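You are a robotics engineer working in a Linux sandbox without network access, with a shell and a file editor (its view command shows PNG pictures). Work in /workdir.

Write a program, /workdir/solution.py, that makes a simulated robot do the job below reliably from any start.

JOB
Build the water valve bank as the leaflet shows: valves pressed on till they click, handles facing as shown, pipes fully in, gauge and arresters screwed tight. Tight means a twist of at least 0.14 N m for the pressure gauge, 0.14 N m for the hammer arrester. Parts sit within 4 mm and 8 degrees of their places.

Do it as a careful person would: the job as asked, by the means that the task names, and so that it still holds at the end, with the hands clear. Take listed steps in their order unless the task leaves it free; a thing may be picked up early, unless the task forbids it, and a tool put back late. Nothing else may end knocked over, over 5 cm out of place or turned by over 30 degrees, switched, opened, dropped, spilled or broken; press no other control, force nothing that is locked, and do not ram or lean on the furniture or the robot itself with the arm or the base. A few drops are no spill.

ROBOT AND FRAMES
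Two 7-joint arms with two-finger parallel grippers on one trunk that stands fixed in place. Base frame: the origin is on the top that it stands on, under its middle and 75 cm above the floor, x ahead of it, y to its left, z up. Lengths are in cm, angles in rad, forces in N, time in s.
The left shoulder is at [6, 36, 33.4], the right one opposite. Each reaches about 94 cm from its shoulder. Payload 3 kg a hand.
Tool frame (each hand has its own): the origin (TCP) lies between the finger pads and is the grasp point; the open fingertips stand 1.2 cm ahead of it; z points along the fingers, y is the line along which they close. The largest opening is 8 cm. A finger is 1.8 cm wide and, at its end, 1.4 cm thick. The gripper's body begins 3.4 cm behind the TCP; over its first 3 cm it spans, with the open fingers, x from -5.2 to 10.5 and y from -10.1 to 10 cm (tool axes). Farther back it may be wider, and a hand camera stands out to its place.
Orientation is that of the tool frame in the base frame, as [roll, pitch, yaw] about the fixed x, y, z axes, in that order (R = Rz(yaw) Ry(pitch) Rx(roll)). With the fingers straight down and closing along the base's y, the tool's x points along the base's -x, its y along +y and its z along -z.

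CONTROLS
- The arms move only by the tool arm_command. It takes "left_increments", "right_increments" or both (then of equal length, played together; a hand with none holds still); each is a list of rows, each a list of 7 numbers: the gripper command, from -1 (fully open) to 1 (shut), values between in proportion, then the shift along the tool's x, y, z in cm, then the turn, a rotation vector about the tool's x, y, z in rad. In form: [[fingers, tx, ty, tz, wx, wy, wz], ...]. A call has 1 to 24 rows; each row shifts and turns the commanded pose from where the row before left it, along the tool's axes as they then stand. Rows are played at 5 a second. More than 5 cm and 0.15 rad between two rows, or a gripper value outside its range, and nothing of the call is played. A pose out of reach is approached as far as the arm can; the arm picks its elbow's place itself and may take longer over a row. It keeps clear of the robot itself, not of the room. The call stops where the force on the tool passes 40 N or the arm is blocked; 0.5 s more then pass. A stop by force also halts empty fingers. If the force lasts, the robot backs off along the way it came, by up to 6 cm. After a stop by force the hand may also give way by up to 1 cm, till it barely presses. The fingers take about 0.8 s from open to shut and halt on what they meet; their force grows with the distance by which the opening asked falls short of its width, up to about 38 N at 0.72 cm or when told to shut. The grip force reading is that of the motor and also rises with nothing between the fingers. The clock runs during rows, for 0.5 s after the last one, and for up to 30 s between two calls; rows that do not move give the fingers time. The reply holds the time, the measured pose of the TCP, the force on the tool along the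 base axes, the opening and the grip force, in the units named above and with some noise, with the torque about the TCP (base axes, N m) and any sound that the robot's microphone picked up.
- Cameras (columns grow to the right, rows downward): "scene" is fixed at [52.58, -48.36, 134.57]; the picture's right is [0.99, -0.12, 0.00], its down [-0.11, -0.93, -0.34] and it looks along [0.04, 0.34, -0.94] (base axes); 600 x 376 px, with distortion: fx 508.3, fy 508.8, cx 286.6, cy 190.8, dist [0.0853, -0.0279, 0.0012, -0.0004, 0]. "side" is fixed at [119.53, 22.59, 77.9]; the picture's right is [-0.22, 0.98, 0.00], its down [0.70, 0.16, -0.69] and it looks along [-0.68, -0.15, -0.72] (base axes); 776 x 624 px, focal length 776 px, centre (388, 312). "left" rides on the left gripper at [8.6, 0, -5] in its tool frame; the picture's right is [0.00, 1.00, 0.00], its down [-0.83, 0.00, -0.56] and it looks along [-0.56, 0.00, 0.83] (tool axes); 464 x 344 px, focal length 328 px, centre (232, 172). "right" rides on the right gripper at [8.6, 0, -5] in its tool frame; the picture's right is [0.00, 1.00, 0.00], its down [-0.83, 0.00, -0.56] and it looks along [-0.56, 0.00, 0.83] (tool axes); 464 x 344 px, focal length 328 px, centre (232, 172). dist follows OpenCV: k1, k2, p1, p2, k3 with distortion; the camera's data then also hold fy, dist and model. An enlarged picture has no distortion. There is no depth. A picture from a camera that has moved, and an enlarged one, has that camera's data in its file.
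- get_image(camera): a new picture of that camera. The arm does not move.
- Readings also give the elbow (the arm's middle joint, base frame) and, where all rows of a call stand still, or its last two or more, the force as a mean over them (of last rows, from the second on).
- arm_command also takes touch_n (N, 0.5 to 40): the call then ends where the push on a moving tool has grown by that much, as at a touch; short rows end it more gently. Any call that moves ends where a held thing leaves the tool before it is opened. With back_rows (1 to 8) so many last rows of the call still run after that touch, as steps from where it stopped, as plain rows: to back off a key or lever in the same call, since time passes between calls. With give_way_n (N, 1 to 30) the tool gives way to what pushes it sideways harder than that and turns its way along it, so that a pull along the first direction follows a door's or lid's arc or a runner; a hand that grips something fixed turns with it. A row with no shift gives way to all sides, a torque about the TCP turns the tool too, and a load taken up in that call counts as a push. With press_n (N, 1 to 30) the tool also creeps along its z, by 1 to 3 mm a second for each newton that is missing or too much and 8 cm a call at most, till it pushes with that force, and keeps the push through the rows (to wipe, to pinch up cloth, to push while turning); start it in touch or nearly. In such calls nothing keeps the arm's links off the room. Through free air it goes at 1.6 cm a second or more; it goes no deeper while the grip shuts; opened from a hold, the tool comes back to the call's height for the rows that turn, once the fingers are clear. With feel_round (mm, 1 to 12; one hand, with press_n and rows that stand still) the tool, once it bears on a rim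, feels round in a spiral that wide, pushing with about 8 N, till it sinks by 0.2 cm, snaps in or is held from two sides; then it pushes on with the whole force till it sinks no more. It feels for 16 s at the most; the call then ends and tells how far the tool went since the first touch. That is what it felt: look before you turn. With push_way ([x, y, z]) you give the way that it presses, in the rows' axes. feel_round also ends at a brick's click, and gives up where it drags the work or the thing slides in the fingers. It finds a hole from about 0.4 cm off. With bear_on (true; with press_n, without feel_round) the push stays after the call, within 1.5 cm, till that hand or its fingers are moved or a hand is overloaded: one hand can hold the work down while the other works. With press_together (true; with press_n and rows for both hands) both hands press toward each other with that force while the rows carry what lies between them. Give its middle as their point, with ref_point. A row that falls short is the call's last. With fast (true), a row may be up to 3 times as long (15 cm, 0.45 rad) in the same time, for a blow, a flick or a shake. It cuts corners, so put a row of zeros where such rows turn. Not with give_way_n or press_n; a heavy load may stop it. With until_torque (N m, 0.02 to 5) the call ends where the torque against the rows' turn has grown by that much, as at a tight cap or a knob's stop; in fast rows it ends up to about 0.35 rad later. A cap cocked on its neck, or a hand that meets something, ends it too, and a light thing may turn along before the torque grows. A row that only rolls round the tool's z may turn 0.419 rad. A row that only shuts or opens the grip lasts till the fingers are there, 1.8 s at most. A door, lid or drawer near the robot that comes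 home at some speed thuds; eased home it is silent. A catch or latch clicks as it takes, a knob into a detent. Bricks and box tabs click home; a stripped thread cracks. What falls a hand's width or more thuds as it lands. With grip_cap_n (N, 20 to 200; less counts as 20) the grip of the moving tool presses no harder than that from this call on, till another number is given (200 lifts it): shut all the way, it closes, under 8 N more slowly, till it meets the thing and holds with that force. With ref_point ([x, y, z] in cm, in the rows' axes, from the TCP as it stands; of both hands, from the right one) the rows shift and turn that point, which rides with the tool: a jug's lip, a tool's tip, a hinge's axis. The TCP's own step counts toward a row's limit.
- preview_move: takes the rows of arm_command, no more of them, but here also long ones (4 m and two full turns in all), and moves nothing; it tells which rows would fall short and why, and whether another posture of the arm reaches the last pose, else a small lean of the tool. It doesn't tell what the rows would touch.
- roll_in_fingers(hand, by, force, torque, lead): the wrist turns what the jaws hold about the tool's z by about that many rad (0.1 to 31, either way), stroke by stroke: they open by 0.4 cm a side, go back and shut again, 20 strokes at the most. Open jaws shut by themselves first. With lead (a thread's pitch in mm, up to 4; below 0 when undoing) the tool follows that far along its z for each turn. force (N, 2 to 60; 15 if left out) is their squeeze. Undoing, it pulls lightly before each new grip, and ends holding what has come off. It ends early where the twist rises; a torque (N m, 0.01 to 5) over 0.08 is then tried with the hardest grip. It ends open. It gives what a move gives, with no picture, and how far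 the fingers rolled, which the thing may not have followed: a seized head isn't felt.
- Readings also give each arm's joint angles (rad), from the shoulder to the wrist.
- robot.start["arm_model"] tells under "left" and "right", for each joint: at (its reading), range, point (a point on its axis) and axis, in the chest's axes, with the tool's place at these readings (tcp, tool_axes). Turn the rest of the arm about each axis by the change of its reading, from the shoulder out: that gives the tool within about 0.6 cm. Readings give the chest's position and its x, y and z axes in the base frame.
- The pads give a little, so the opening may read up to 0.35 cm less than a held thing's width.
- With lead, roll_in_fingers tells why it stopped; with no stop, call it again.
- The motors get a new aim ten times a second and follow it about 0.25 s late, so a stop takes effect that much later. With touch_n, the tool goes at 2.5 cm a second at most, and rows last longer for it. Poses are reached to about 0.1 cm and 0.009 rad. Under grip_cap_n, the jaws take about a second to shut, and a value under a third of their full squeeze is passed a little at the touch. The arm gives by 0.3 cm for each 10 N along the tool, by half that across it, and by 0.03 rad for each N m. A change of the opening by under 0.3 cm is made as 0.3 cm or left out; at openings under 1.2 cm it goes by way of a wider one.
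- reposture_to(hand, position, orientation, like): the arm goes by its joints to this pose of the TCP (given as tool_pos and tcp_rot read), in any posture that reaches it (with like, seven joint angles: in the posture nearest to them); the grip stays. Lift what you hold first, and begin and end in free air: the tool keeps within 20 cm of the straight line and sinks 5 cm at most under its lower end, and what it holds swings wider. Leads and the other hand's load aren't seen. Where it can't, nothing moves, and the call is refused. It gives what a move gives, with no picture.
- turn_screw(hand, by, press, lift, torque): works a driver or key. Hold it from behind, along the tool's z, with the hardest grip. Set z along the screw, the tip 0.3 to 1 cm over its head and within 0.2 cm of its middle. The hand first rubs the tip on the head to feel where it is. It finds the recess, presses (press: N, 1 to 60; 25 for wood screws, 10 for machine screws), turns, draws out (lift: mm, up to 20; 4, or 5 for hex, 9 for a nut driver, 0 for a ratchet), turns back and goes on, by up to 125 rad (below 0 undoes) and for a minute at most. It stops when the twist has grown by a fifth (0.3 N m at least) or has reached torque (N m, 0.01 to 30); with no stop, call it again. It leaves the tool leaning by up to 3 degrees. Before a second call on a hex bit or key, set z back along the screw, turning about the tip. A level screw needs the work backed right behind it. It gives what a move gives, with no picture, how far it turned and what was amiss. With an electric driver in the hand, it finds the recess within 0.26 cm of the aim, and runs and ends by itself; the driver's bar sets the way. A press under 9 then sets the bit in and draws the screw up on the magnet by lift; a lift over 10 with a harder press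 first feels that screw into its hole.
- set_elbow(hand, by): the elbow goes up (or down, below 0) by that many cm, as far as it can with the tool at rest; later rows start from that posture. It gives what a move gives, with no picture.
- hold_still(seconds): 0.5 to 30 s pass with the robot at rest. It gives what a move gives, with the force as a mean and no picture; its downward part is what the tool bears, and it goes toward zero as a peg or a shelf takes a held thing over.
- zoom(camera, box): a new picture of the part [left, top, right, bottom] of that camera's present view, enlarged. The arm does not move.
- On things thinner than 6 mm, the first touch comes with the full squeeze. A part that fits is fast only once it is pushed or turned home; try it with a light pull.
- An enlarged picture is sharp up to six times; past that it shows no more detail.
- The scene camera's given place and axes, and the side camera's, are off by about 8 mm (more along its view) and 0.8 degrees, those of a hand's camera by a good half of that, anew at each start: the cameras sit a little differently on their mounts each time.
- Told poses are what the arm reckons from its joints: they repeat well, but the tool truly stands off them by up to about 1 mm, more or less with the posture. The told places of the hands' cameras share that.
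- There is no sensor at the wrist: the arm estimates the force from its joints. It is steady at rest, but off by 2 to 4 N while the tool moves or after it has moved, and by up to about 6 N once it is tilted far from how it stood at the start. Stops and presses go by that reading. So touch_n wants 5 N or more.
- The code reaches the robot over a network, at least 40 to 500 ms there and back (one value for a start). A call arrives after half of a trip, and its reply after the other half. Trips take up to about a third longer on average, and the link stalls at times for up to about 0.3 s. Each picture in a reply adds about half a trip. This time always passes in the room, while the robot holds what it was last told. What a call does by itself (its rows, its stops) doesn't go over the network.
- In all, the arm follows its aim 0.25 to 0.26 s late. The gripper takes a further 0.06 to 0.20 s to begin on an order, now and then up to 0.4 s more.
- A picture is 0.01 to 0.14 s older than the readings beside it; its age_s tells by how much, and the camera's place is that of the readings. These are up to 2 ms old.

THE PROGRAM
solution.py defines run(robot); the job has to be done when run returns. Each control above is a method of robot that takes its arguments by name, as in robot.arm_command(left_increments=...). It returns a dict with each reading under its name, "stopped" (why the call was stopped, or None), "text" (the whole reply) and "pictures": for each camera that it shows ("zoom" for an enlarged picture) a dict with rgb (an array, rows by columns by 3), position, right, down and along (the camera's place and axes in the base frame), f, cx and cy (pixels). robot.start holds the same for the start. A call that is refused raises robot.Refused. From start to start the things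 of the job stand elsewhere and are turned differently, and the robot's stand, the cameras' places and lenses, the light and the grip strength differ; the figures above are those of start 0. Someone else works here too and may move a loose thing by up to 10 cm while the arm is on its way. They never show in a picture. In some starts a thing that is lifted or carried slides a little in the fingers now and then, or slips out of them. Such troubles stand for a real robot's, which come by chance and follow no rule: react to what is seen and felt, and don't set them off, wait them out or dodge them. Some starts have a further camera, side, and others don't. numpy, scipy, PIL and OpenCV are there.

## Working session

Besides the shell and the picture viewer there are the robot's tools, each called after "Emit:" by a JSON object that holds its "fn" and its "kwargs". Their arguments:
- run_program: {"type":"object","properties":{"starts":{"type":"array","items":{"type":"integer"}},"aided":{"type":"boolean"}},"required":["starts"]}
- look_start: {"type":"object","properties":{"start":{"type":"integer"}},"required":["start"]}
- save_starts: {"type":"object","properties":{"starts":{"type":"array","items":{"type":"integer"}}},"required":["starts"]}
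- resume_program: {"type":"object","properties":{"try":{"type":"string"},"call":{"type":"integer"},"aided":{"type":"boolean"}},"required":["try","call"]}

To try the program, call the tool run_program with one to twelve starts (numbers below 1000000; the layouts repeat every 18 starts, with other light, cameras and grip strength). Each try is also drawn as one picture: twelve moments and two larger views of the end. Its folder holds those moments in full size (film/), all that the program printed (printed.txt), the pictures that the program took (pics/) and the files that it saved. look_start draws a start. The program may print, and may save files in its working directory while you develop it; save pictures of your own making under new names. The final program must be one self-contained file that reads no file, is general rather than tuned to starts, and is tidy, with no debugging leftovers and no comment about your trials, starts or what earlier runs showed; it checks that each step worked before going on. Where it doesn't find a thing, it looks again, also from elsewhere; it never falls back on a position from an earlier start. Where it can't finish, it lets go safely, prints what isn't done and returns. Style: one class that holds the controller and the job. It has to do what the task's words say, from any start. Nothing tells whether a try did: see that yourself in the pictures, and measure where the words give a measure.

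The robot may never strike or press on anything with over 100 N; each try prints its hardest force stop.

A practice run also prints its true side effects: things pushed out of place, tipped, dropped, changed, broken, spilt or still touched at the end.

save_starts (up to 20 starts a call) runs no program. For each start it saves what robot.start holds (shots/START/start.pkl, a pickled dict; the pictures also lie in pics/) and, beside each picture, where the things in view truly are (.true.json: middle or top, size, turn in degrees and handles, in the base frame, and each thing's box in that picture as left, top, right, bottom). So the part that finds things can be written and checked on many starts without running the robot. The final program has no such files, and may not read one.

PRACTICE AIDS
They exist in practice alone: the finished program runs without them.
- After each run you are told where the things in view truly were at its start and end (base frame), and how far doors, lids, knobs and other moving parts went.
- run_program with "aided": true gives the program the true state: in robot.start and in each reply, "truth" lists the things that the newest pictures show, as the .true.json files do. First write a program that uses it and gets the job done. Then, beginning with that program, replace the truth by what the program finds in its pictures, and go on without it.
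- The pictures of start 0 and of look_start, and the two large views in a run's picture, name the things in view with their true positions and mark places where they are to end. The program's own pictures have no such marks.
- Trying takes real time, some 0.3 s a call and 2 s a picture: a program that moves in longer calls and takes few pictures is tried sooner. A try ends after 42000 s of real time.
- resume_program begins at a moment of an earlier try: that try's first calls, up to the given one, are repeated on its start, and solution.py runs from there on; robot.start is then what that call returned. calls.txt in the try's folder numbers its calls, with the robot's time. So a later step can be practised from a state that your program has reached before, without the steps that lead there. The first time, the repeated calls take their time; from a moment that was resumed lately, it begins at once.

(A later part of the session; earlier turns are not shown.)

```bash
cd /workdir && cat src/70_handling.py src/80_joining.py
```

```text
    # ------------------------------------------------------------ choosing how to hold a part

    def placing(self, hand, grip, kind, place):
        """The best tool pose that puts a part so held at the place, with its cost; or None."""
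        things, options = self.things(), []
        for spin in [0] if kind.handle else around(12):
            tool = place @ turned(spin * Z) @ inverse(grip)
            room = hand_room([tool, raised(tool, 3)], 2 * kind.girth + 1.2, things, 1.2)
            if room > 0.3 and (posture := self.posture_for(hand, [raised(tool, 12), raised(tool, 5), tool], things)):
                options.append((posture[1] + 1.2 - room, tool))
        return min(options, key=lambda option: option[0], default=None)

    def grasp_options(self, parts, uses):
        """Free ways to take the parts from above, roughly cheapest first, with the least cost still to come."""
        options, things = [], self.things()
        for thing in parts:
            squares = np.array([grasp.pose for grasp in thing.kind.grasps])
            for flip, (skew, penalty) in itertools.product(thing.kind.flips, SKEWS):
                tools = thing.pose @ flip @ squares @ skew
                options += [(grasp.cost + penalty + 2.5 * math.acos(-max(tool[2, 2], -1)), thing, flip, grasp, skew, tool)
                            for k in np.flatnonzero(tools[:, 2, 2] < -0.7)
                            for grasp, tool in [(thing.kind.grasps[k], tools[k])]
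                            if grasp.use in uses and not (penalty and grasp.use == MOUNT)]
        options.sort(key=lambda option: option[0])
        for first in range(0, len(options), 100):
            batch = options[first:first + 100]
            tools, widths = np.array([option[5] for option in batch]), np.array([option[3].width for option in batch])
            plays = [(widths + play, grasp_rooms(tools, widths + play, things), penalty) for play, penalty in ((1.6, 0), (0.9, 0.6))]
            for k, (cost, thing, flip, grasp, skew, tool) in enumerate(batch):
                extra, opening = min((penalty + 2 * max(0.5 - rooms[k], 0) if rooms[k] > 0.12 else math.inf, openings[k])
                                     for openings, rooms, penalty in plays)
                if extra < math.inf and hand_room([flip @ grasp.pose], grasp.width + 0.4, [body(thing.shape)], 0.1) > 0.03:
                    yield cost, SimpleNamespace(cost=cost + extra, part=thing, flip=flip, grasp=grasp, skew=skew,
                                                tool=tool, opening=opening)

    def plan_pick(self, parts, seat=None, uses=(MOUNT, PASS, SHIFT)):
        """The cheapest free and reachable way to take one of the parts, for that seat or just away."""
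        things, best, reaches, placings = self.things(), None, {}, {}
        for least, plan in self.grasp_options(parts, uses):
            if best and least + 0.15 > best.cost:
                break
            for hand in HANDS if not best or plan.cost + 0.15 < best.cost else ():
                way = [backed(plan.tool, 16), backed(plan.tool, 7), plan.tool]
                region = hand, id(plan.part), (5 * plan.tool[:3, ::2][:, :2]).round().astype(int).tobytes()
                if plan.cost + reaches.get(region, 0) + 0.15 > (best.cost if best else 1e9):
                    continue
                posture = self.posture_for(hand, way, things)
                reaches[region] = posture[1] if posture else math.inf
                total = plan.cost + reaches[region]
                for snag in self.snags:
                    distance, angle = gap(plan.tool, snag.tool)
                    total += 0.8 * (distance < 1.5 and angle < 0.3) + 0.4 * (distance < 4 and snag.hand == hand) * (1 + (angle < 0.8))
                if posture and seat and plan.grasp.use == MOUNT:
                    key = hand, seat.kind.handle and id(plan.grasp)
                    if key not in placings:
                        placings[key] = self.placing(hand, inverse(plan.grasp.pose), seat.kind, self.bank.pose @ seat.pose)
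                    total += 0.3 * placings[key][0] if placings[key] else math.inf
                if total < (best.cost if best else math.inf):
                    best = SimpleNamespace(**{**vars(plan), "hand": hand, "cost": total})
        return best

    def plan_meeting(self, giver, seat):
        """Where the other hand can take the part over by its top; the hands lean toward each other."""
        taker, hold, things, options = OTHER[giver], self.held[giver], self.things(), []
        kind = hold.part.kind
        giving = hand_bodies(np.eye(4), hold.width) + hand_bodies(np.eye(4), hold.width + 1.6)
        mounting = [grasp for grasp in kind.grasps if grasp.use == MOUNT]
        for flip, grasp in itertools.product(kind.flips, mounting):
            relative = hold.grip @ flip @ grasp.pose
            room = hand_room([backed(relative, distance) for distance in (0, 3, 7)], grasp.width + 1.4, giving, 1.0)
            if room > 0.15:
                options.append((grasp.cost - room, flip, grasp, relative))
        toward = math.atan2(*(self.arms[taker].points[0] - self.arms[giver].points[0])[1::-1])
        best = None
        for cost, flip, grasp, relative in sorted(options, key=lambda option: option[0])[:10]:
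            if best and cost + 0.6 > best.cost:
                break
            placing = self.placing(taker, inverse(grasp.pose), kind, self.bank.pose @ seat.pose)
            meeting = frame(relative[:3, 3] / 2, axes_from(Z + relative[:3, 2] - 0.05 * X, Z - relative[:3, 2]))
            for (spot, height), swing, roll in itertools.product(MEETING_SPOTS, (0, -0.4, 0.4), (0, -0.4, 0.4)):
                total = cost + 0.3 * placing[0] + 0.05 * height + 0.2 * abs(roll) if placing else math.inf
                if total + 0.6 > (best.cost if best else 1e9):
                    continue
                axes = axes_from(-Z, heading(toward + swing)) @ rot(roll * X)
                offer = frame(apply(self.board.pose, spot) + (12 + height) * Z, axes) @ inverse(meeting)
                take = offer @ relative
                if hand_room([offer, take], 6, things, 3) < 2.2:
                    continue
                first = self.posture_for(giver, [offer, backed(offer, 12)], things)
                if first:
                    arm = self.arm_bodies(giver, first[0], hold.width)
                    second = self.posture_for(taker, [backed(take, 18), backed(take, 7), take], things + arm)
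                    if second and total + first[1] + second[1] < (best.cost if best else math.inf):
                        best = SimpleNamespace(cost=total + first[1] + second[1], offer=offer, flip=flip, grasp=grasp)
        return best

    # ------------------------------------------------------------ taking, passing and putting down

    def shut_on(self, hand, thing, grasp):
        self.fingers[hand] = 1.0
        self.stay(hand, 1, grip_cap_n=200)
        if abs(self.width(hand) - grasp.width) > 0.55:
            self.open_to(hand, min(grasp.width + 1.6, 8))
            raise RuntimeError(f"the {hand} hand missed the {thing.kind.name}")
        met, closing = inverse(thing.pose) @ self.tool(hand), grasp.pose[:3, 1]
        centred = met[:3, 3] + closing * (closing @ (grasp.pose[:3, 3] - met[:3, 3]))
        grip = inverse(frame(centred, np.roll(axes_from(closing, met[:3, 2]), -1, axis=1)))
        self.held[hand] = SimpleNamespace(part=thing, grip=grip, taken=grip, width=self.width(hand), lay=thing.pose)

    def let_go(self, hand, play=1.2):
        self.open_to(hand, min(self.held.pop(hand).width + play, 8))

    def approach(self, plan):
        self.park(OTHER[plan.hand])
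        self.travel(plan.hand, backed(plan.tool, 16), backed(plan.tool, 7), plan.tool)
        self.open_to(plan.hand, plan.opening)

    def pick(self, plan):
        """Closes in on a part, looking twice on the way; returns False if things are not as planned."""
        hand, thing = plan.hand, plan.part
        self.snags.append(plan)
        self.approach(plan)
        for distance in (7, 2.5):
            present = self.glance(self.look(hand), thing)
            tool = thing.pose @ plan.flip @ plan.grasp.pose @ plan.skew
            shift, turn = gap(tool, plan.tool)
            room = grasp_rooms(tool[None], np.array([plan.opening]), self.things())[0]
            if not present or shift > 1.5 or turn > 0.3 or room < -0.03:
                self.slide(hand, backed(plan.tool, 16))
                return False
            self.move(hand, backed(tool, distance), **({"touch_n": 10} if distance < 7 else {}))
        self.move(hand, tool, 0.5, touch_n=10)
        thing.pose = thing.pose @ plan.flip
        self.shut_on(hand, thing, plan.grasp)
        self.snags.pop()
        self.loose = without(self.loose, thing)
        self.move(hand, raised(self.tool(hand), 3), 1.0)
        self.slide(hand, raised(self.tool(hand), 10))
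        self.check_hold(hand)
        return True

    def hand_over(self, giver, meeting):
        taker, hold = OTHER[giver], self.held[giver]
        self.travel(giver, meeting.offer, backed(meeting.offer, 12))
        self.check_hold(giver)
        take = hold.part.pose @ meeting.flip @ meeting.grasp.pose
        self.open_to(taker, meeting.grasp.width + 1.4)
        self.travel(taker, backed(take, 18), backed(take, 7), take)
        self.move(taker, backed(take, 6))
        self.check_hold(giver)
        thing = body(hold.part.shape, hold.part.pose @ meeting.flip, kind=hold.part.kind)
        free = part_freedom(thing, 0.12, 0.01, None, thing.kind.middle)
        fit(thing, [self.look(taker)], self.scenery(), [free], (0.5, 0.25, 0.12))
        take = thing.pose @ meeting.grasp.pose
        if hand_room([take], self.width(taker), hand_bodies(self.tool(giver), hold.width), 1) < 0:
            raise RuntimeError(f"the {thing.kind.name} has slid too far to be passed on")
        self.move(taker, backed(take, 2.5), 1.5)
        self.move(taker, take, 0.5, touch_n=10)
        self.shut_on(taker, thing, meeting.grasp)
        self.let_go(giver, 1.6)
        self.move(giver, backed(self.tool(giver), 12), 2.0)
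        self.check_hold(taker)
        self.park(giver)

    def put_down(self, hand):
        """Sets the part on a free spot of the board: upright if the hold allows, else as it lay."""
        hold, things, options = self.held[hand], self.things(), []
        kind = hold.part.kind
        rest = kind.rests[0].pose if hold.grip[2, 2] < -0.7 else frame(axes=hold.lay[:3, :3])
        rest = frame(-apply(rest, kind.middle) * (1, 1, 0) - apply(rest, corners_of(kind.shape))[:, 2].min() * Z) @ rest
        for spot, spin in itertools.product(FREE_SPOTS, around(8)):
            place = self.board.pose @ frame((*spot, BOARD_TOP), rot(spin * Z)) @ rest
            tool = place @ inverse(hold.grip)
            room = min(clearance(apply(place, kind.skin.points), without(things, self.table, self.board), 3),
                       hand_room([tool, backed(tool, 5)], hold.width + 1.2, without(things, self.table, self.board), 3))
            if room > 0.8:
                reach = np.linalg.norm(tool[:2, 3] - self.arms[hand].points[0, :2])
                options.append((0.03 * abs(reach - 48) - room, tool, place))
        best = (math.inf, None, None)
        for cost, tool, place in sorted(options, key=lambda option: option[0]):
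            if cost + 0.3 < best[0] and (posture := self.posture_for(hand, [raised(tool, 13), tool], things)):
                best = min(best, (cost + 2 * posture[1], tool, place), key=lambda option: option[0])
        _, tool, place = best
        if tool is None:
            raise RuntimeError(f"there is no free spot for the {kind.name}")
        self.travel(hand, raised(tool, 13), tool)
        self.move(hand, raised(tool, 2), touch_n=10)
        self.slide(hand, raised(tool, -1.0), 0.2, touch_n=6)
        self.let_go(hand)
        self.loose.append(body(kind.shape, place, kind=kind, match=1.0))
        self.withdraw(hand)

    def withdraw(self, hand):
        self.slide(hand, backed(self.tool(hand), 4), 1.5)
        self.slide(hand, raised(self.tool(hand), 9))

    def fetch(self, seat):
        """Ends with a hand holding a part for the seat by its top, along its axis; returns that hand."""
        for _ in range(8):
            wanted = [thing for thing in self.loose if thing.kind is seat.kind]
            in_the_way = [other for other in without(self.loose, *wanted)
                          if any(np.linalg.norm(middle_of(other) - middle_of(thing)) < 8 for thing in wanted)]
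            plan = self.plan_pick(wanted, seat) or self.plan_pick(in_the_way)
            if plan is None:
                break
            if not self.pick(plan):
                continue
            if plan.part.kind is seat.kind and plan.grasp.use == MOUNT:
                return plan.hand
            if plan.part.kind is seat.kind and plan.grasp.use == PASS and (meeting := self.plan_meeting(plan.hand, seat)):
                self.hand_over(plan.hand, meeting)
                return OTHER[plan.hand]
            self.put_down(plan.hand)
        raise RuntimeError(f"no {seat.kind.name} could be taken")

    # ------------------------------------------------------------ joining

    def aim(self, hand, seat):
        """Looks at the held part and its seat; returns the tool pose that would seat it."""
        hold = self.held[hand]
        place = self.seat_in(self.check_hold(hand), seat, hold.part)
        if not seat.kind.handle:
            place[:3, :3] = axes_from(Z, hold.part.pose[:3, 0])
        return place @ inverse(hold.grip)

    def push(self, hand, force, **options):
        """Presses straight down for a while; returns how far the hand sank."""
        before = self.tool(hand)
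        self.stay(hand, 8, press_n=force, push_way=(-before[2, :3]).tolist(), **options)
        return before[2, 3] - self.tool(hand)[2, 3]

    def set_on(self, hand, seat):
        """Brings the held part down till it has entered its mate, and counts it as mounted."""
        kind, place, thing = seat.kind, self.bank.pose @ seat.pose, self.held[hand].part
        placing = self.placing(hand, self.held[hand].grip, kind, place)
        if placing is None:
            raise RuntimeError(f"the {kind.name} cannot be seated the way it is held")
        top = max([11.0] + [other.pose[2, 3] + other.kind.length for other in self.mounted])
        self.travel(hand, raised(placing[1], top + 3 - place[2, 3]), raised(placing[1], 5), placing[1])
        goal = self.aim(hand, seat)
        self.move(hand, raised(goal, self.tool(hand)[2, 3] - goal[2, 3]))
        self.move(hand, raised(goal, kind.entry + 3), touch_n=10)

        def entered(goal):
            return self.tool(hand)[2, 3] - goal[2, 3] < min(kind.entry - 0.35, 1.2)

        for attempt, aside in enumerate((0, 0, 0.25, -0.25, 0.5, -0.5)):
            for height in (1.2, 0.4):
                goal = self.aim(hand, seat) @ frame(aside * X)
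                self.move(hand, raised(goal, kind.entry + height), 1.0, touch_n=10)
            self.slide(hand, goal, 0.25, touch_n=6)
            feeling = {"feel_round": 2} if attempt and not entered(goal) else {}
            self.push(hand, 8 if kind.threaded else 28 if attempt else 24, **feeling)
            if entered(goal) and entered(self.aim(hand, seat)):
                thing.seat, thing.place, thing.right, thing.doubts = seat, seat.pose, False, 0
                self.mounted.append(thing)
                return thing
            self.push(hand, 4)
            self.move(hand, raised(self.tool(hand), 1.5), 0.5)
        raise RuntimeError(f"the {kind.name} did not go onto its mate")

    def press_home(self, hand, seat):
        """Presses till the part sinks no more, squares its handle and lets go; returns whether it is firm."""
        firm = any(self.push(hand, 30) < 0.03 for _ in range(6))
        self.push(hand, 5)
        for _ in range(3 if seat.kind.handle else 0):
            tool, goal = self.tool(hand), self.aim(hand, seat)
            spin = rotvec(goal[:3, :3] @ tool[:3, :3].T)[2]
            if abs(spin) < 0.03:
                break
            axis = frame(self.held[hand].part.pose[:3, 3])
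            self.slide(hand, axis @ turned(spin * Z) @ inverse(axis) @ tool)
        self.let_go(hand)
        return firm

    def screw_tight(self, hand, seat):
        """Runs the part down its thread, then twists on till the fingers slip; returns whether it is tight."""
        width, tool = self.held[hand].width, self.tool(hand)
        centre = self.held[hand].part.pose[:2, 3]
        self.let_go(hand)
        self.slide(hand, frame((*centre, tool[2, 3]), axes_from(-Z, tool[:3, 0])))
        for _ in range(6):
            text = self.call("roll_in_fingers", hand=hand, by=6.28, force=15, torque=0.2, lead=2.0)["text"]
            if "rose" in text or "nothing" in text:
                break
        self.fingers[hand] = 1.0
        self.stay(hand, 1, grip_cap_n=20 if width > 4 else 200)
        self.play(hand, [[1.0, 0, 0, 0, 0, 0, 0.05]] * 9)
        twist = self.stay(hand, 3)[hand + "_wrist_torque"][2]
        self.open_to(hand, width + 1.2)
        return twist - self.stay(hand, 3)[hand + "_wrist_torque"][2] > 1.4 * TIGHT

    def secure(self, hand, thing):
        """Fastens a held part that has entered its mate, lets go and looks whether it is right."""
        fast = self.screw_tight(hand, thing.seat) if thing.kind.threaded else self.press_home(hand, thing.seat)
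        self.move(hand, backed(self.tool(hand), 6), 2.0)
        height, spin = self.check_seat(self.aligned([self.look(hand)], thing), thing)
        thing.right = fast and height < 0.3 and spin < 0.07
        self.slide(hand, raised(self.tool(hand), 7))

    def grip_again(self, thing):
        """Takes a mounted part by its top once more, after pulling any pipes in the way; returns the hand."""
        while (plan := self.plan_pick([thing], uses=[MOUNT])) is None:
            pipes = [other for other in self.mounted if other.seat.pose[2, 3] > thing.seat.pose[2, 3]
                     and gap(other.pose, thing.pose)[0] < 13]
            if not pipes:
                raise RuntimeError(f"the {thing.seat.name} cannot be gripped again")
            self.pull_out(min(pipes, key=lambda pipe: gap(pipe.pose, thing.pose)[0]))
        hand = plan.hand
        self.approach(plan)
        self.move(hand, backed(plan.tool, 7), touch_n=10)
        self.check_seat(self.aligned([self.look(hand)], thing), thing)
        tool = thing.pose @ plan.grasp.pose
        self.move(hand, backed(tool, 3), touch_n=10)
        self.move(hand, tool, 0.5, touch_n=10)
        self.shut_on(hand, thing, plan.grasp)
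        return hand

    def pull_out(self, pipe):
        hand = self.grip_again(pipe)
        pipe.right = False
        self.move(hand, raised(self.tool(hand), pipe.kind.entry + 1), 0.5)
        self.mounted = without(self.mounted, pipe)
        self.slide(hand, raised(self.tool(hand), 9))
        self.check_hold(hand)
        self.put_down(hand)

    # ------------------------------------------------------------ the job

    def recover(self):
        """Puts down whatever is still held and gets both hands clear."""
        for hand in HANDS:
            if hand in self.held and (not self.holds(hand) or len(self.held) > 1 or not without([self.held[hand].part], *self.mounted)):
                self.let_go(hand)
        for hand in sorted(HANDS, key=lambda hand: hand in self.held):
            if gap(self.tool(hand), PARKING[hand])[0] > 2:
                self.withdraw(hand)
            if hand in self.held:
                self.put_down(hand)
            self.park(hand)

    def retire(self):
        """Leaves the hands empty and clear, whatever has gone wrong before."""
        for _ in range(3):
            try:
                return self.recover()
            except RuntimeError as trouble:
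                print(f"Clearing the hands: {trouble}")
        for hand in list(self.held):
            self.slide(hand, raised(self.tool(hand), -30), 0.5, touch_n=6)
            self.let_go(hand)
            self.withdraw(hand)

    def undone(self):
        return without(STEPS, *(thing.seat for thing in self.mounted if thing.right))

    def mount(self, seat):
        """Gets a part onto the seat and fast, or fastens again the one that is there."""
        thing = next((thing for thing in self.mounted if thing.seat is seat), None)
        if thing is None:
            hand = self.fetch(seat)
            thing = self.set_on(hand, seat)
        else:
            hand = self.grip_again(thing)
        self.secure(hand, thing)

    def build(self):
        """Works through the leaflet, mending what goes wrong on the way."""
        tries, troubled = Counter(), False
        while self.undone():
            seat = self.undone()[0]
            tries[seat.name] += 1
            if tries[seat.name] > 8:
                raise RuntimeError(f"the {seat.name} could not be mounted")
            try:
                if troubled:
                    self.recover()
                    self.survey([seat.kind])
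                    troubled = False
                self.mount(seat)
                if not seat.kind.threaded and not any(other.kind is seat.kind for other in self.undone()):
                    self.inspect()
            except RuntimeError as trouble:
                print(f"{seat.name}: {trouble}")
                troubled = True

    def begin(self):
        for hand in HANDS:
            self.slide(hand, raised(self.tool(hand), 8))
            self.park(hand)
        self.find_bank()
        self.calibrate()
        self.survey(KINDS)

    def work(self):
        try:
            self.begin()
            self.build()
        except RuntimeError as trouble:
            print(f"Stopped: {trouble}")
        self.retire()
        print("Not done: " + ", ".join(seat.name for seat in self.undone()) if self.undone() else "The valve bank is built.")


def run(robot):
    ValveBankJob(robot).work()
```

```bash
cd /workdir && cat tmp/z2.py; cat tmp/z1.py; cat tmp/probe_z.py; cat dev/log.py; cat dev/real.py; cat rs.sh tr.sh; ls runs
```

```text
exec(open('/workdir/dev/real.py').read())
D=pickle.load(open('/workdir/tmp/zooms.pkl','rb'))
def seam_profile(thing,view,others):
    heights=np.arange(1.7,4.3,0.01)
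    eye=apply(inverse(thing.pose),camera_pose(view)[:3,3])
    ways=np.array([heading(math.atan2(eye[1],eye[0])+a) for a in np.linspace(-1,1,41)])
    points=apply(thing.pose,1.34*ways[:,None]+heights[:,None]*Z) if False else (1.34*ways[:,None]+heights[:,None]*Z)@thing.pose[:3,:3].T+thing.pose[:3,3]
    spots=project(view,points); light=np.log(sampled(view.rgb,spots).mean(2)+25)
    depth=cast(view,[thing,*others,*view.screens],spots[:,::20])[0].reshape(len(ways),-1)
    own=apply(inverse(camera_pose(view)),points[:,::20].reshape(-1,3))[:,2].reshape(len(ways),-1)
    ok=(np.abs(depth-own)<.1).all(1)&in_picture(view,spots).all(1)
    from scipy.ndimage import median_filter
    lines=np.abs(light-median_filter(light,(1,21),mode='nearest'))
    return heights,np.minimum(lines[ok],.2).mean(0) if ok.sum()>5 else None,ok.sum(),lines
R=[]; ims=[]
for d in D:
    kind=VALVES[d['tone']]; t=body(kind.shape,d['pose'].copy(),kind=kind); v=d['view']
    m=fit(t,[v],d['others'],[part_freedom(t,.2,.05,None,kind.middle)],(.3,.15,.08))
    h,p,n,lines=seam_profile(t,v,d['others']); tr=d['truth']
    y=t.pose[:3,1]; lab=math.cos(math.radians(tr['yaw'])-math.atan2(y[1],y[0]))
    if p is None: print(d['run'],d['n'],'hidden'); continue
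    a=h<3; z1=h[a][p[a].argmax()]; z2=h[~a][p[~a].argmax()]
    R.append((lab,z1,z2,p[a].max(),p[~a].max(),np.median(p),m,n))
    print(d['run'][9:],d['n'],f"lab{lab:+.1f} yh{np.hypot(*y[:2]):.2f} t{tr['tilt']}/{math.degrees(math.acos(t.pose[2,2])):.0f} z {z1:.2f} {z2:.2f} mid{(z1+z2)/2-3:+.3f} p {p[a].max():.2f} {p[~a].max():.2f} {np.median(p):.3f} m{m:.2f} n{n}")
exec(open('/workdir/dev/real.py').read())
D=[]
for run in sorted(os.path.basename(p) for p in glob.glob('/workdir/runs/029_*')):
    L,_=logof(run); zs=[k for k,e in enumerate(L) if e['cam'] in HANDS and e['pic']['f']>340]
    for k in zs:
        e=L[k]; j,v=at(run,e['n']); t=next(t for t in j.loose if np.allclose(t.pose,j.target))
        tr=near_truth(SimpleNamespace(truth=L[k-1]['truth']),centre_of(t),t.kind.name)
        D.append(dict(run=run,n=e['n'],view=v,pose=t.pose.copy(),tone=RED if 'red' in t.kind.name else BLUE,others=j.scenery(t),truth=tr,match=t.match))
    _LOGS.clear()
for d in D: d['others']=[body(b.shape,b.pose) for b in d['others']]
import pickle; pickle.dump(D,open('/workdir/tmp/zooms.pkl','wb')); print(len(D),D[0]['view'].rgb.shape,D[0]['view'].f,D[0]['truth'])
ims=[bgr(d['view']) for d in D[::9][:12]]; ims=[cv2.resize(i,(464,344)) if i.shape[0]!=344 else i for i in ims]
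cv2.imwrite('/workdir/tmp/a.png',np.vstack([np.hstack(ims[k:k+4]) for k in range(0,len(ims)-3,4)]))

def build(self):
    for thing in [t for t in self.loose if t.kind.handle]:
        try:
            if not any(thing is t for t in self.loose): continue
            plan=next((p for c,p in self.grasp_options([thing],(MOUNT,PASS,SHIFT))),None)
            if plan is None: continue
            for plan.hand in (HANDS if inM(plan.tool[:3,3])[1]>-3 else HANDS[::-1]):
                if self.posture_for(plan.hand,[backed(plan.tool,16),backed(plan.tool,7)],self.things()): break
            else: continue
            self.approach(plan)
            for d in (16,7):
                if d<16: self.move(plan.hand,backed(plan.tool,d),touch_n=10)
                view=self.look(plan.hand); thing.match=settle(thing,[view],self.grounds,self.scenery(thing))
                c=project(view,middle_of(thing)); half=view.size/2*min(7.5*scale_at(view,middle_of(thing))/view.size[1],1)
                c=np.clip(c,half,view.size-half); self.target=thing.pose; self.target_kind=thing.kind.name
                self.look(plan.hand,np.clip([c-half,c+half],0,view.size).ravel().tolist())
            self.slide(plan.hand,backed(plan.tool,16))
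        except RuntimeError as e: print('probe',e)
ValveBankJob.build=build

# ======== dev only
import pickle, time, traceback, io, os
RESUME=None
MTRUE=turned(math.pi/4*Z)@frame((40,-32.5,0))
def R_(v,n=2): return np.round(np.asarray(v,float),n).tolist()
GLOBALS=[*KINDS,*STEPS,*(k.shape for k in KINDS),MANIFOLD.shape,BOARD,RACK,LEAFLET,BEHIND_BOARD,UNSEEN_PARTS,UNSEEN_TABLE,TABLE]
GID={id(g):k for k,g in enumerate(GLOBALS)}
def dump_state(j):
    b=io.BytesIO(); p=pickle.Pickler(b); p.persistent_id=lambda o: GID.get(id(o))
    d={k:v for k,v in j.__dict__.items() if k not in('robot','arms','stand','fixed_cameras','first_pictures','reading','parked','snags') and not callable(v)}
    p.dump(d); return b.getvalue()
def load_state(data):
    u=pickle.Unpickler(io.BytesIO(data)); u.persistent_load=lambda k: GLOBALS[k]; return u.load()
class Spy:
    def __init__(s,r): s.r=r; s.start=r.start; s.Refused=r.Refused; s.log=[]; s.stack=[]; s.st=dict(r.start); s.truth=r.start.get('truth'); s.n=0; s.states={}; s.fails=[]; s.seen=[]
    def __getattr__(s,name):
        def f(**kw):
            try: rep=getattr(s.r,name)(**kw)
            except s.r.Refused as e:
                print('   REFUSED',s.n,name,kw.get('hand'),R_(kw.get('position',0),0),str(e)[:150]); raise
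            s.n+=1
            s.st.update({k:v for k,v in rep.items() if k!='pictures'})
            h=kw.get('hand') or ('left' if 'left_increments' in kw else 'right')
            if name in('zoom','get_image'):
                s.truth=rep.get('truth'); j=s.job; pic=dict(list(rep['pictures'].values())[0])
                pic['rgb']=cv2.imencode('.jpg',np.asarray(pic['rgb'],np.uint8),[cv2.IMWRITE_JPEG_QUALITY,98,cv2.IMWRITE_JPEG_SAMPLING_FACTOR,cv2.IMWRITE_JPEG_SAMPLING_FACTOR_444])[1]
                s.log.append(dict(cam=kw['camera'],tag='/'.join(s.stack[1:]),n=s.n,step=len(j.mounted),pic=pic,truth=rep.get('truth'),st={k:v for k,v in s.st.items() if k.startswith(('left_','right_','time'))},state=dump_state(j),
                    mounts={k:m.pose for k,m in j.mounts.items()},mounted=[p.seat.name for p in j.mounted],taken={k:v.taken for k,v in j.held.items()},bank=j.bank.pose,board=j.board.pose,leaflet=j.leaflet.pose,loose=[(p.kind.name,p.pose) for p in j.loose],held={k:(v.part.kind.name,v.grip) for k,v in j.held.items()}))
            elif name!='preview_move':
                extra=[l for l in rep['text'].split('\n') if not l.startswith(('left_','right_','time','chest','truth','stops so far')) and l.strip() and 'joints allow' not in l]
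                opts={k:v for k,v in kw.items() if k in('touch_n','press_n','feel_round','until_torque','by')}
                d=np.abs(np.array(rep[h+'_joint angles'])-kw['like']).max() if 'like' in kw else 0
                if extra or d>.3 or 'press_n' in kw or 'by' in kw or s.stack[-1]=='screw_tight' and len(kw.get(h+'_increments',()))==3:
                    print(f"    . {s.n} t{rep['time']:.0f} {s.stack[-1]} {name[:4]} {h[0]} {opts} p{R_(rep[h+'_tool_pos'])} F{rep[h+'_force']} Tz{rep[h+'_wrist_torque'][2]} w{rep[h+'_width']}",f'dq{d:.1f}'*int(d>.3),[e[:150] for e in extra])
            return rep
        return f
def near_truth(spy,c,name):
    ts=[t for t in spy.truth or [] if name.split()[-1] in t['name'] and (name.split()[0] in t['name'])]
    return min(ts,key=lambda t:np.linalg.norm(np.subtract(t['centre'],c)),default=None)
def centre_of(p): return apply(p.pose,p.kind.middle+(.7*X if p.kind.handle else 0))
def err(spy,p):
    t=near_truth(spy,centre_of(p),p.kind.name)
    return '' if t is None else f"err{R_(centre_of(p)-t['centre'])} y{t['yaw']} t{t['tilt']}/{math.degrees(math.acos(np.clip(p.pose[2,2],-1,1))):.0f}"
def inM(p): return R_(apply(inverse(MTRUE),p),1)
LASTFIT=[0]; FITS=[]
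_fit=fit
def fit(*a,**k):
    LASTFIT[0]=_fit(*a,**k); FITS.append(LASTFIT[0]); return LASTFIT[0]
def spied(robot):
    spy=Spy(robot)
    if RESUME:
        saved=pickle.load(open(f'/workdir/runs/{RESUME[0]}/states.pkl','rb')); now=robot.start; spy.start=saved['start']; spy.n=RESUME[1]
    j=ValveBankJob(spy); spy.job=j; cpu={}
    if RESUME:
        j.__dict__.update(load_state(saved[RESUME[1]])); j.reading.update(now); [t.__dict__.setdefault('doubts',0) for t in j.mounted]
    spy.states['start']=dict(spy.start)
    def wrap(name):
        f=getattr(j,name)
        def g(*a,**k):
            spy.stack.append(name); t=time.process_time(); nf=len(FITS)
            if name=='mount': print(f"== {a[0].name} call {spy.n} t{spy.st['time']} cpu {time.process_time():.0f}")
            if name in('mount','inspect') or name=='survey' and not j.held: spy.states[spy.n]=dump_state(j)
            try: r=f(*a,**k)
            except RuntimeError as e:
                if not hasattr(e,'told'):
                    e.told=1; print('   !!',spy.n,'/'.join(spy.stack[2:]),e,'fit',round(LASTFIT[0],2)); spy.fails.append((len(j.mounted),str(e)))
                    if spy.fails.count(spy.fails[-1])>=4 or len(spy.fails)>16: raise ValueError('dev abort')
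                raise
            finally: spy.stack.pop(); cpu[name]=cpu.get(name,0)+time.process_time()-t
            if name=='calibrate': d=inverse(MTRUE)@j.bank.pose; print('  bank',R_(d[:3,3]),R_(rotvec(d)[2],4),{k:R_(m.pose[:3,3]) if k in HANDS else bool(m.aligned) for k,m in j.mounts.items()},'leaflet',R_((inverse(MTRUE)@j.leaflet.pose)[:2,3],1),j.leaflet.shape is LEAFLET)
            if name=='survey': print('  survey',spy.n,'missing',[k.name for k in j.missing()],[(p.kind.name[:1]+p.kind.name.split()[-1][:1],inM(middle_of(p)),R_(p.match)) for p in j.loose if getattr(p,'match',1)<.75],f'{time.process_time()-t:.0f}s')
            if name=='plan_pick': print('  plan',r and (r.hand,r.part.kind.name,inM(middle_of(r.part)),'use',r.grasp.use,'w',r.grasp.width,round(r.opening,2),'lean',R_(angle_between(r.tool[:3,2],-Z)),'cost',R_(r.cost)),f'{time.process_time()-t:.1f}s')
            if name=='plan_meeting': print('  meeting',r and (inM(r.offer[:3,3]),R_(r.cost),R_(r.grasp.cost)),f'{time.process_time()-t:.1f}s')
            if name=='glance': print('  glance',spy.n,r,err(spy,a[1]),'loose',len(j.loose),'of',sum(j.needed(k) for k in KINDS))
            if name=='check_hold': h=j.held[a[0]]; print(f"  hold {spy.n} {spy.stack[-1]} m{R_(FITS[nf:])}{' SLID' if h.taken is h.grip else ''} w{j.width(a[0])} tcp{R_(inverse(h.grip)[:3,3])} ax{R_(h.grip[:3,2],3)}",err(spy,h.part))
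            if name=='follow_bank': spy.bankfit=R_(FITS[nf:])
            if name=='aim': d=inverse(MTRUE)@j.bank.pose; print(f"   aim m{spy.bankfit} part-seat",R_(j.held[a[0]].part.pose[:3,3]-(r@j.held[a[0]].grip)[:3,3]),'bank',R_(d[:2,3]),R_(np.degrees(rotvec(d)[2]),1),'spin',R_(rotvec(r[:3,:3]@j.tool(a[0])[:3,:3].T),3))
            if name=='check_seat' and spy.stack[-1]!='inspect': d=inverse(a[1].seat.pose)@a[1].place; print(f"  offset {spy.n} {a[1].seat.name} m{spy.bankfit} {LASTFIT[0]:.2f} z{r[0]:.2f} spin{R_(np.degrees(rotvec(d)[2]),1)}",err(spy,a[1]))
            if name=='check_seat' and spy.stack[-1]=='inspect': spy.seen=spy.seen+[f"{a[1].kind.name[0]}{a[1].kind.name.split()[-1][0]}{LASTFIT[0]:.2f}/{r[0]:.1f}/{math.degrees(r[1]):.0f}"]
            if name=='inspect': print('  inspect',spy.n,' '.join(spy.seen),'DUE' if not all(t.right for t in j.mounted) else ''); spy.seen=[]
            return r
        setattr(j,name,g)
    for n in 'work mount calibrate survey plan_pick plan_meeting glance check_hold aim check_seat follow_bank grip_again pick hand_over put_down set_on secure screw_tight press_home recover fetch travel peer find_bank align_fixed_cameras withdraw placing inspect retire pull_out'.split():
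        if hasattr(j,n): wrap(n)
    return spy,j,cpu
def run(robot):
    import sys
    spy,j,cpu=spied(robot); out=sys.stdout; sys.stdout=open('trace.txt','w',buffering=1)
    try:
        if RESUME: spy.stack.append('work'); j.begin=lambda:None
        j.work()
    except Exception: traceback.print_exc(file=sys.stdout)
    finally:
        sys.stdout.close(); sys.stdout=out; L=open('trace.txt').read().split('\n')
        print('troubles',sum('!!' in l for l in L),[l[6:110] for l in L if '!!' in l][:3]); print(L[-2][:150])
        pickle.dump(spy.log,open('log.pkl','wb')); pickle.dump(spy.states,open('states.pkl','wb')); print('cpu',round(time.process_time()),{k:round(v) for k,v in cpu.items() if v>40 and k not in('work','mount','fetch')})
import sys,os,glob,pickle,time
os.environ['OMP_NUM_THREADS']='1'
exec(''.join(open(f).read() for f in sorted(glob.glob('/workdir/src/*.py')))); exec(open('/workdir/dev/log.py').read())
def toolof(st,h): return frame(st[h+"_tool_pos"],Rotation.from_euler("xyz",st[h+"_tcp_rot"]).as_matrix())
def park_all(j):
    for h in HANDS:
        set_pose(j,h,PARKING[h]); j.parked[h]=j.link_bodies(h,j.joints(h))
def set_pose(j,h,pose,q=None):
    if q is None: q=j.posture_for(h,[pose],[])[0]
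    j.reading[h+'_joint angles']=q; j.reading[h+'_tool_pos']=pose[:3,3]; j.reading[h+'_tcp_rot']=Rotation.from_matrix(pose[:3,:3]).as_euler('xyz')
def real(run,call=None):
    S=pickle.load(open(f'/workdir/runs/{run}/states.pkl','rb')); j=ValveBankJob(SimpleNamespace(start=S['start']))
    j.__dict__.update(load_state(S[S['last'] if call is None else call])); park_all(j); return j
def draw(j,res,n,s=6):
    im=np.full((46*s,96*s,3),235,np.uint8); P=lambda p:(np.array([(p[...,0]+50)*s,(28-p[...,1])*s]).T*16).astype(np.int32)
    col={RED:(0,0,200),BLUE:(200,60,0),DARK:(60,60,60),BRASS:(0,170,200),COPPER:(40,100,190),WOOD:(150,190,215),PLAIN:(200,200,200),WHITE:(255,255,255),STEEL:(170,170,170),BEVEL:(170,170,170)}
    for b in [j.leaflet,j.stand,j.board,j.bank,j.rack]+j.loose+j.mounted:
        for pc in sorted(b.shape,key=lambda pc:pc.corners[:,2].max()):
            c=tuple(int(x*.8) for x in col[pc.tone]) if b is j.rack else col[pc.tone]
            cv2.fillConvexPoly(im,cv2.convexHull(P(apply(inverse(MTRUE)@b.pose,pc.corners))),c,cv2.LINE_AA,4)
    for p,t in res:
        q=P(apply(inverse(MTRUE),middle_of(p)))//16; cv2.putText(im,t,(q[0]-20,q[1]-12),0,.42,(255,255,255),3); cv2.putText(im,t,(q[0]-20,q[1]-12),0,.42,(0,110,0),1)
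    cv2.putText(im,str(n),(500,25),0,.8,(0,0,0),2); return im
R20=sorted(os.path.basename(p) for p in glob.glob('/workdir/runs/020_start*'))
sys.path.insert(0,'/workdir/tmp')
from mont import mont
np.set_printoptions(precision=3,suppress=True,linewidth=170)
_LOGS={}
def logof(run):
    if run not in _LOGS: _LOGS[run]=(pickle.load(open(f'/workdir/runs/{run}/log.pkl','rb')),pickle.load(open(f'/workdir/runs/{run}/states.pkl','rb'))['start'])
    return _LOGS[run]
_J={}
def at(run,n):
    """job as it stood just after picture n was taken, and that view"""
    L,start=logof(run); e=next(e for e in L if e['n']==n)
    if run not in _J: _J[run]=ValveBankJob(SimpleNamespace(start=start))
    j=_J[run]; j.__dict__.update(load_state(e['state'])); j.reading.update(e['st']); j.e=e
    pic=dict(e['pic']); pic['rgb']=cv2.imdecode(pic['rgb'],1)
    for h,hold in j.held.items(): hold.part.pose=j.tool(h)@hold.grip
    j.call=lambda *a,**k: {'pictures':{e['cam']:pic,'zoom':pic}}
    return j,j.look(e['cam'])
def overlay(view,bodies,k=2,others=(),cols=((0,255,0),(0,255,255),(255,0,255))):
    im=cv2.resize(np.clip(view.rgb,0,255).astype(np.uint8)[:,:,::-1].copy(),None,fx=k,fy=k,interpolation=cv2.INTER_CUBIC)
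    for i,b in enumerate(bodies):
        e=expected_edges(view,b,list(others))
        if e is None: continue
        for p in project(view,apply(b.pose,e.points)):
            cv2.circle(im,(int(((p[0]+.5)*k-.5)*16),int(((p[1]+.5)*k-.5)*16)),int(6*k),cols[i%len(cols)],-1,cv2.LINE_AA,4)
    return im
def quality(view,bodies,others=(),k=2,span=.15,crop=None):
    im=cv2.resize(np.clip(view.rgb,0,255).astype(np.uint8)[:,:,::-1].copy(),None,fx=k,fy=k,interpolation=cv2.INTER_CUBIC); P=[]
    for b in bodies:
        e=expected_edges(view,b,without(list(bodies)+list(others),b))
        if e is None: continue
        sc=scale_at(view,apply(b.pose,e.points.mean(0))); f,tr,cl=measured_edges(view,b,e,int(np.clip(span*sc,2,40)))
        for p,a,t,c in zip(project(view,apply(b.pose,e.points)),f,tr,cl):
            if t>0: P.append(p); cv2.circle(im,(int(((p[0]+.5)*k-.5)*16),int(((p[1]+.5)*k-.5)*16)),int(6*k),(255,0,255) if c<.3 else (0,255,0) if abs(a)<1+.05*sc else (0,255,255),-1,cv2.LINE_AA,4)
    if crop and P:
        c=(np.min(P,0)+np.max(P,0))/2*k; im=cv2.getRectSubPix(im,crop,(float(c[0]),float(c[1])))
    return im
def loadjob(f):
    """views of a job log, as the job had them"""
    L=pickle.load(open(f,'rb')); V=[]
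    for e in L:
        if e['pic']['rgb'].ndim<3: e['pic']['rgb']=cv2.imdecode(e['pic']['rgb'],1)
    st0=pickle.load(open('/workdir/shots/4/start.pkl','rb')); j=ValveBankJob(SimpleNamespace(start=st0))
    for e in L:
        sc=[j.stand,body(RACK,e.get('board',e['bank']))]
        for h in HANDS:
            sc+=hand_bodies(toolof(e['st'],h),e['st'][h+'_width'],h!=e['cam'])
            if h!=e['cam']: sc+=j.link_bodies(h,np.array(e['st'][h+'_joint angles']))
        v=view_of(e['pic'],body([],e['mounts'][e['cam']],gain=np.float32(1)),sc); v.__dict__.update({k:e[k] for k in e if k not in('pic','mounts')})
        v.fix=[body(MANIFOLD.shape,e['bank']),body(BOARD,e.get('board',e['bank'])),body(LEAFLET,e['leaflet'])]; V.append(v)
    return V
def bgr(v): return np.clip(v.rgb,0,255).astype(np.uint8)[:,:,::-1].copy()
NAMED={k.name:k for k in KINDS}
#!/bin/bash
# rs.sh RUN CALL: dev build that resumes
cd /workdir; sed "s/^RESUME=None/RESUME=('$1',$2)/" dev/log.py > tmp/log_rs.py; ./mk.sh tmp/log_rs.py
#!/bin/bash
# tr.sh run [from-call] [to-call]: compact trace
awk -v a=${2:-0} -v b=${3:-99999} '{n=""; if($1=="."||$1=="!!"||$1=="hold"||$1=="glance"||$1=="offset"||$1=="survey"||$1=="REFUSED")n=$2; if(n!="")c=n+0; if(c>=a&&c<=b)print}' /workdir/runs/$1/trace.txt | sed -e 's/stopped in row \([0-9]*\) ([a-z]* hand): the force on the tool changed by as much.*/TOUCH row \1/' -e 's/the [a-z]* tool went since the first touch/went/' -e 's/, /,/g' -e 's/it sank and bears again.*/SANK/' -e "s/'//g" | cut -c1-${W:-210}
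002_start0
003_start4
004_start4
005_start4
006_start0
007_start0
008_start0
009_start0
010_start4
011_start100
012_start112
012_start114
012_start116
012_start117
012_start119
012_start120
012_start122
012_start125
013_start4
014_start0
014_start100
015_start0
015_start100
016_start100
017_start0
019_start0
019_start100
020_start181
020_start182
020_start183
020_start185
020_start186
020_start187
020_start189
020_start190
020_start191
020_start193
020_start194
020_start197
021_start0
021_start100
021_start186
021_start189
022_start186
023_start199
023_start201
023_start203
023_start205
023_start208
023_start211
024_start199
024_start201
024_start203
024_start205
024_start208
024_start211
025_start199
026_start199
027_start199
028_start216
028_start218
028_start220
028_start222
028_start224
028_start225
028_start227
028_start228
028_start230
028_start231
028_start232
028_start233
029_start216
029_start218
029_start222
029_start225
029_start227
029_start228
029_start231
029_start233
```

```bash
cd /workdir && cat tmp/k1.py; python3 tmp/z2.py | head -80
```

```text
import glob,re,sys
tot={}
for f in sorted(glob.glob('/workdir/runs/02[1-9]_*/trace.txt')):
    s=open(f).read(); out=[]
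    for blk in s.split('\n== ')[1:]:
        name=blk.split(' call')[0]
        if 'valve' not in name or 'offset' not in blk: continue
        heard=re.findall(r"heard: ([^']*)",blk); off=[l for l in blk.split('\n') if 'offset' in l][-1]
        m=re.search(r' t(\d+)/',off); flip=m and int(m.group(1))>90
        touch=re.findall(r"set_on arm_ \w \{'touch_n': 6\} p\[[^,]*, [^,]*, ([\d.]+)\]",blk)
        out.append(('F' if flip else 'u')+('+' if any('snap' in h for h in heard) else '-')+(touch[-1] if touch else ''))
        k=(flip,any('snap' in h for h in heard)); tot[k]=tot.get(k,0)+1
    if out: print(f.split('/')[-2],' '.join(out))
print(tot)
216 71 lab+1.0 yh0.29 t90/90 z 2.21 3.68 mid-0.055 p 0.08 0.17 0.009 m0.90 n41
216 74 lab+1.0 yh0.30 t90/90 z 2.20 3.67 mid-0.065 p 0.06 0.17 0.007 m0.90 n41
216 79 lab+1.0 yh0.28 t78/78 z 2.22 3.69 mid-0.045 p 0.19 0.20 0.008 m0.95 n41
216 82 lab+1.0 yh0.26 t78/78 z 2.21 3.68 mid-0.055 p 0.15 0.17 0.010 m0.96 n41
216 87 lab+1.0 yh0.17 t90/90 z 2.20 3.67 mid-0.065 p 0.10 0.18 0.008 m0.88 n41
216 90 lab+1.0 yh0.25 t90/90 z 2.18 3.65 mid-0.085 p 0.10 0.18 0.009 m0.87 n41
216 95 lab+1.0 yh0.15 t90/89 z 2.22 3.69 mid-0.045 p 0.15 0.16 0.008 m0.96 n41
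216 98 lab+1.0 yh0.22 t90/89 z 2.22 3.69 mid-0.045 p 0.16 0.18 0.009 m0.96 n39
216 103 lab-1.0 yh0.28 t90/90 z 2.31 3.79 mid+0.050 p 0.10 0.16 0.011 m0.96 n41
216 106 lab-1.0 yh0.29 t90/90 z 2.32 3.78 mid+0.050 p 0.11 0.18 0.009 m0.96 n41
216 111 lab+1.0 yh0.28 t90/90 z 2.23 3.70 mid-0.035 p 0.18 0.11 0.010 m0.90 n41
216 114 lab+1.0 yh0.29 t90/89 z 2.24 3.71 mid-0.025 p 0.16 0.11 0.010 m0.89 n41
218 71 lab+1.0 yh0.40 t103/104 z 2.22 3.69 mid-0.045 p 0.20 0.18 0.003 m0.97 n41
218 74 lab+1.0 yh0.38 t103/103 z 2.22 3.69 mid-0.045 p 0.18 0.15 0.004 m0.97 n41
218 82 lab+1.0 yh0.29 t90/90 z 2.21 3.69 mid-0.050 p 0.16 0.18 0.013 m0.97 n41
218 85 lab+1.0 yh0.29 t90/90 z 2.21 3.68 mid-0.055 p 0.14 0.19 0.013 m0.96 n41
218 90 lab+1.0 yh0.23 t90/91 z 2.20 3.68 mid-0.060 p 0.13 0.20 0.012 m0.95 n41
218 93 lab+1.0 yh0.27 t90/90 z 2.19 3.66 mid-0.075 p 0.13 0.18 0.011 m0.95 n41
218 100 lab+1.0 yh0.03 t90/90 z 2.21 3.68 mid-0.055 p 0.15 0.18 0.004 m0.97 n41
218 103 lab+1.0 yh0.05 t90/90 z 2.19 3.66 mid-0.075 p 0.11 0.19 0.005 m0.93 n41
222 92 lab+1.0 yh0.24 t90/91 z 2.20 3.67 mid-0.065 p 0.15 0.20 0.009 m0.92 n41
222 95 lab+1.0 yh0.27 t90/90 z 2.19 3.67 mid-0.070 p 0.13 0.20 0.009 m0.88 n41
222 100 lab+1.0 yh0.26 t90/90 z 2.20 3.68 mid-0.060 p 0.14 0.19 0.011 m0.90 n41
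222 103 lab+1.0 yh0.28 t90/90 z 2.19 3.66 mid-0.075 p 0.14 0.19 0.009 m0.93 n41
222 108 lab+1.0 yh0.17 t90/90 z 2.21 3.68 mid-0.055 p 0.16 0.18 0.011 m0.97 n41
222 111 lab+1.0 yh0.23 t90/91 z 2.20 3.66 mid-0.070 p 0.10 0.19 0.011 m0.93 n41
222 116 lab+1.0 yh0.21 t90/90 z 2.21 3.68 mid-0.055 p 0.19 0.18 0.011 m0.99 n41
222 119 lab+1.0 yh0.22 t90/90 z 2.21 3.68 mid-0.055 p 0.18 0.19 0.010 m0.97 n37
222 124 lab+1.0 yh1.00 t0/0 z 2.11 3.63 mid-0.130 p 0.06 0.01 0.005 m0.86 n23
222 127 lab+1.0 yh1.00 t0/0 z 2.17 3.66 mid-0.085 p 0.12 0.04 0.007 m0.96 n20
225 70 lab+1.0 yh0.26 t90/90 z 2.20 3.68 mid-0.060 p 0.14 0.19 0.005 m0.91 n41
225 73 lab+1.0 yh0.27 t90/90 z 2.20 3.67 mid-0.065 p 0.12 0.18 0.005 m0.92 n41
225 78 lab+1.0 yh0.28 t90/90 z 2.21 3.68 mid-0.055 p 0.10 0.13 0.006 m0.96 n41
225 81 lab+1.0 yh0.27 t90/90 z 2.22 3.68 mid-0.050 p 0.08 0.14 0.006 m0.94 n41
225 86 lab+1.0 yh0.18 t90/90 z 2.22 3.68 mid-0.050 p 0.16 0.19 0.005 m0.99 n41
225 89 lab+1.0 yh0.23 t90/90 z 2.21 3.69 mid-0.050 p 0.18 0.19 0.005 m0.95 n39
227 65 lab+1.0 yh0.25 t90/90 z 2.22 3.69 mid-0.045 p 0.18 0.17 0.005 m0.97 n41
227 68 lab+1.0 yh0.26 t90/90 z 2.23 3.70 mid-0.035 p 0.19 0.11 0.006 m0.93 n41
227 75 lab+1.0 yh0.28 t90/90 z 2.22 3.70 mid-0.040 p 0.20 0.16 0.004 m0.94 n41
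227 78 lab+1.0 yh0.28 t90/90 z 2.23 3.71 mid-0.030 p 0.20 0.09 0.004 m0.86 n41
227 85 lab+1.0 yh0.23 t90/91 z 2.20 3.68 mid-0.060 p 0.11 0.20 0.006 m0.85 n41
227 88 lab+1.0 yh0.26 t90/91 z 2.19 3.66 mid-0.075 p 0.09 0.18 0.005 m0.86 n41
227 95 lab+1.0 yh0.28 t90/90 z 2.20 3.67 mid-0.065 p 0.12 0.19 0.005 m0.91 n41
227 98 lab+1.0 yh0.27 t90/90 z 2.19 3.66 mid-0.075 p 0.09 0.19 0.005 m0.90 n41
228 71 lab+1.0 yh0.23 t90/91 z 2.20 3.68 mid-0.060 p 0.16 0.16 0.004 m0.96 n41
228 74 lab+1.0 yh0.26 t90/91 z 2.19 3.67 mid-0.070 p 0.12 0.18 0.004 m0.96 n41
228 82 lab+1.0 yh0.25 t90/89 z 2.23 3.70 mid-0.035 p 0.16 0.13 0.003 m0.81 n41
228 85 lab+1.0 yh0.28 t90/89 z 2.24 3.71 mid-0.025 p 0.17 0.12 0.003 m0.88 n41
228 92 lab+1.0 yh0.24 t90/91 z 2.20 3.67 mid-0.065 p 0.11 0.18 0.004 m0.88 n41
228 95 lab+1.0 yh0.27 t90/90 z 2.19 3.67 mid-0.070 p 0.11 0.19 0.004 m0.88 n41
228 102 lab+1.0 yh0.04 t90/90 z 2.20 3.67 mid-0.065 p 0.10 0.18 0.003 m0.88 n41
228 105 lab+0.1 yh0.01 t90/90 z 2.19 3.65 mid-0.080 p 0.09 0.15 0.003 m0.86 n41
231 116 lab+1.0 yh0.28 t90/90 z 2.21 3.69 mid-0.050 p 0.14 0.19 0.007 m0.96 n41
231 119 lab+1.0 yh0.28 t90/90 z 2.21 3.69 mid-0.050 p 0.15 0.19 0.009 m0.95 n41
231 124 lab+1.0 yh0.25 t90/91 z 2.20 3.67 mid-0.065 p 0.14 0.19 0.007 m0.89 n41
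231 127 lab+1.0 yh0.28 t90/91 z 2.18 3.66 mid-0.080 p 0.13 0.19 0.006 m0.91 n41
231 132 lab+1.0 yh0.28 t90/91 z 2.19 3.66 mid-0.075 p 0.12 0.19 0.006 m0.81 n41
231 135 lab+1.0 yh0.32 t90/91 z 2.18 3.65 mid-0.085 p 0.10 0.19 0.006 m0.86 n41
231 140 lab+1.0 yh1.00 t0/1 z 1.94 3.49 mid-0.285 p 0.06 0.01 0.002 m0.74 n25
231 143 lab+1.0 yh1.00 t0/0 z 2.17 3.64 mid-0.095 p 0.14 0.01 0.005 m0.90 n20
233 71 lab+1.0 yh0.40 t78/78 z 2.22 3.70 mid-0.040 p 0.18 0.10 0.003 m0.95 n41
233 74 lab+1.0 yh0.40 t78/78 z 2.22 3.69 mid-0.045 p 0.14 0.04 0.003 m0.95 n41
233 79 lab+1.0 yh0.26 t90/90 z 2.20 3.67 mid-0.065 p 0.11 0.19 0.003 m0.89 n41
233 82 lab+1.0 yh0.27 t90/90 z 2.18 3.65 mid-0.085 p 0.10 0.18 0.003 m0.86 n41
233 87 lab+1.0 yh0.16 t90/90 z 2.23 3.70 mid-0.035 p 0.19 0.12 0.003 m0.85 n41
233 90 lab+1.0 yh0.24 t90/90 z 2.25 3.72 mid-0.015 p 0.17 0.09 0.003 m0.74 n41
233 95 lab+1.0 yh0.29 t90/90 z 2.23 3.71 mid-0.030 p 0.16 0.13 0.004 m0.91 n41
233 98 lab+1.0 yh0.30 t90/90 z 2.29 3.74 mid+0.015 p 0.12 0.07 0.003 m0.89 n41
233 104 lab+1.0 yh0.35 t103/104 z 2.22 3.69 mid-0.045 p 0.20 0.20 0.008 m0.97 n41
233 107 lab+1.0 yh0.36 t103/103 z 2.23 3.69 mid-0.040 p 0.18 0.17 0.009 m0.97 n41
```

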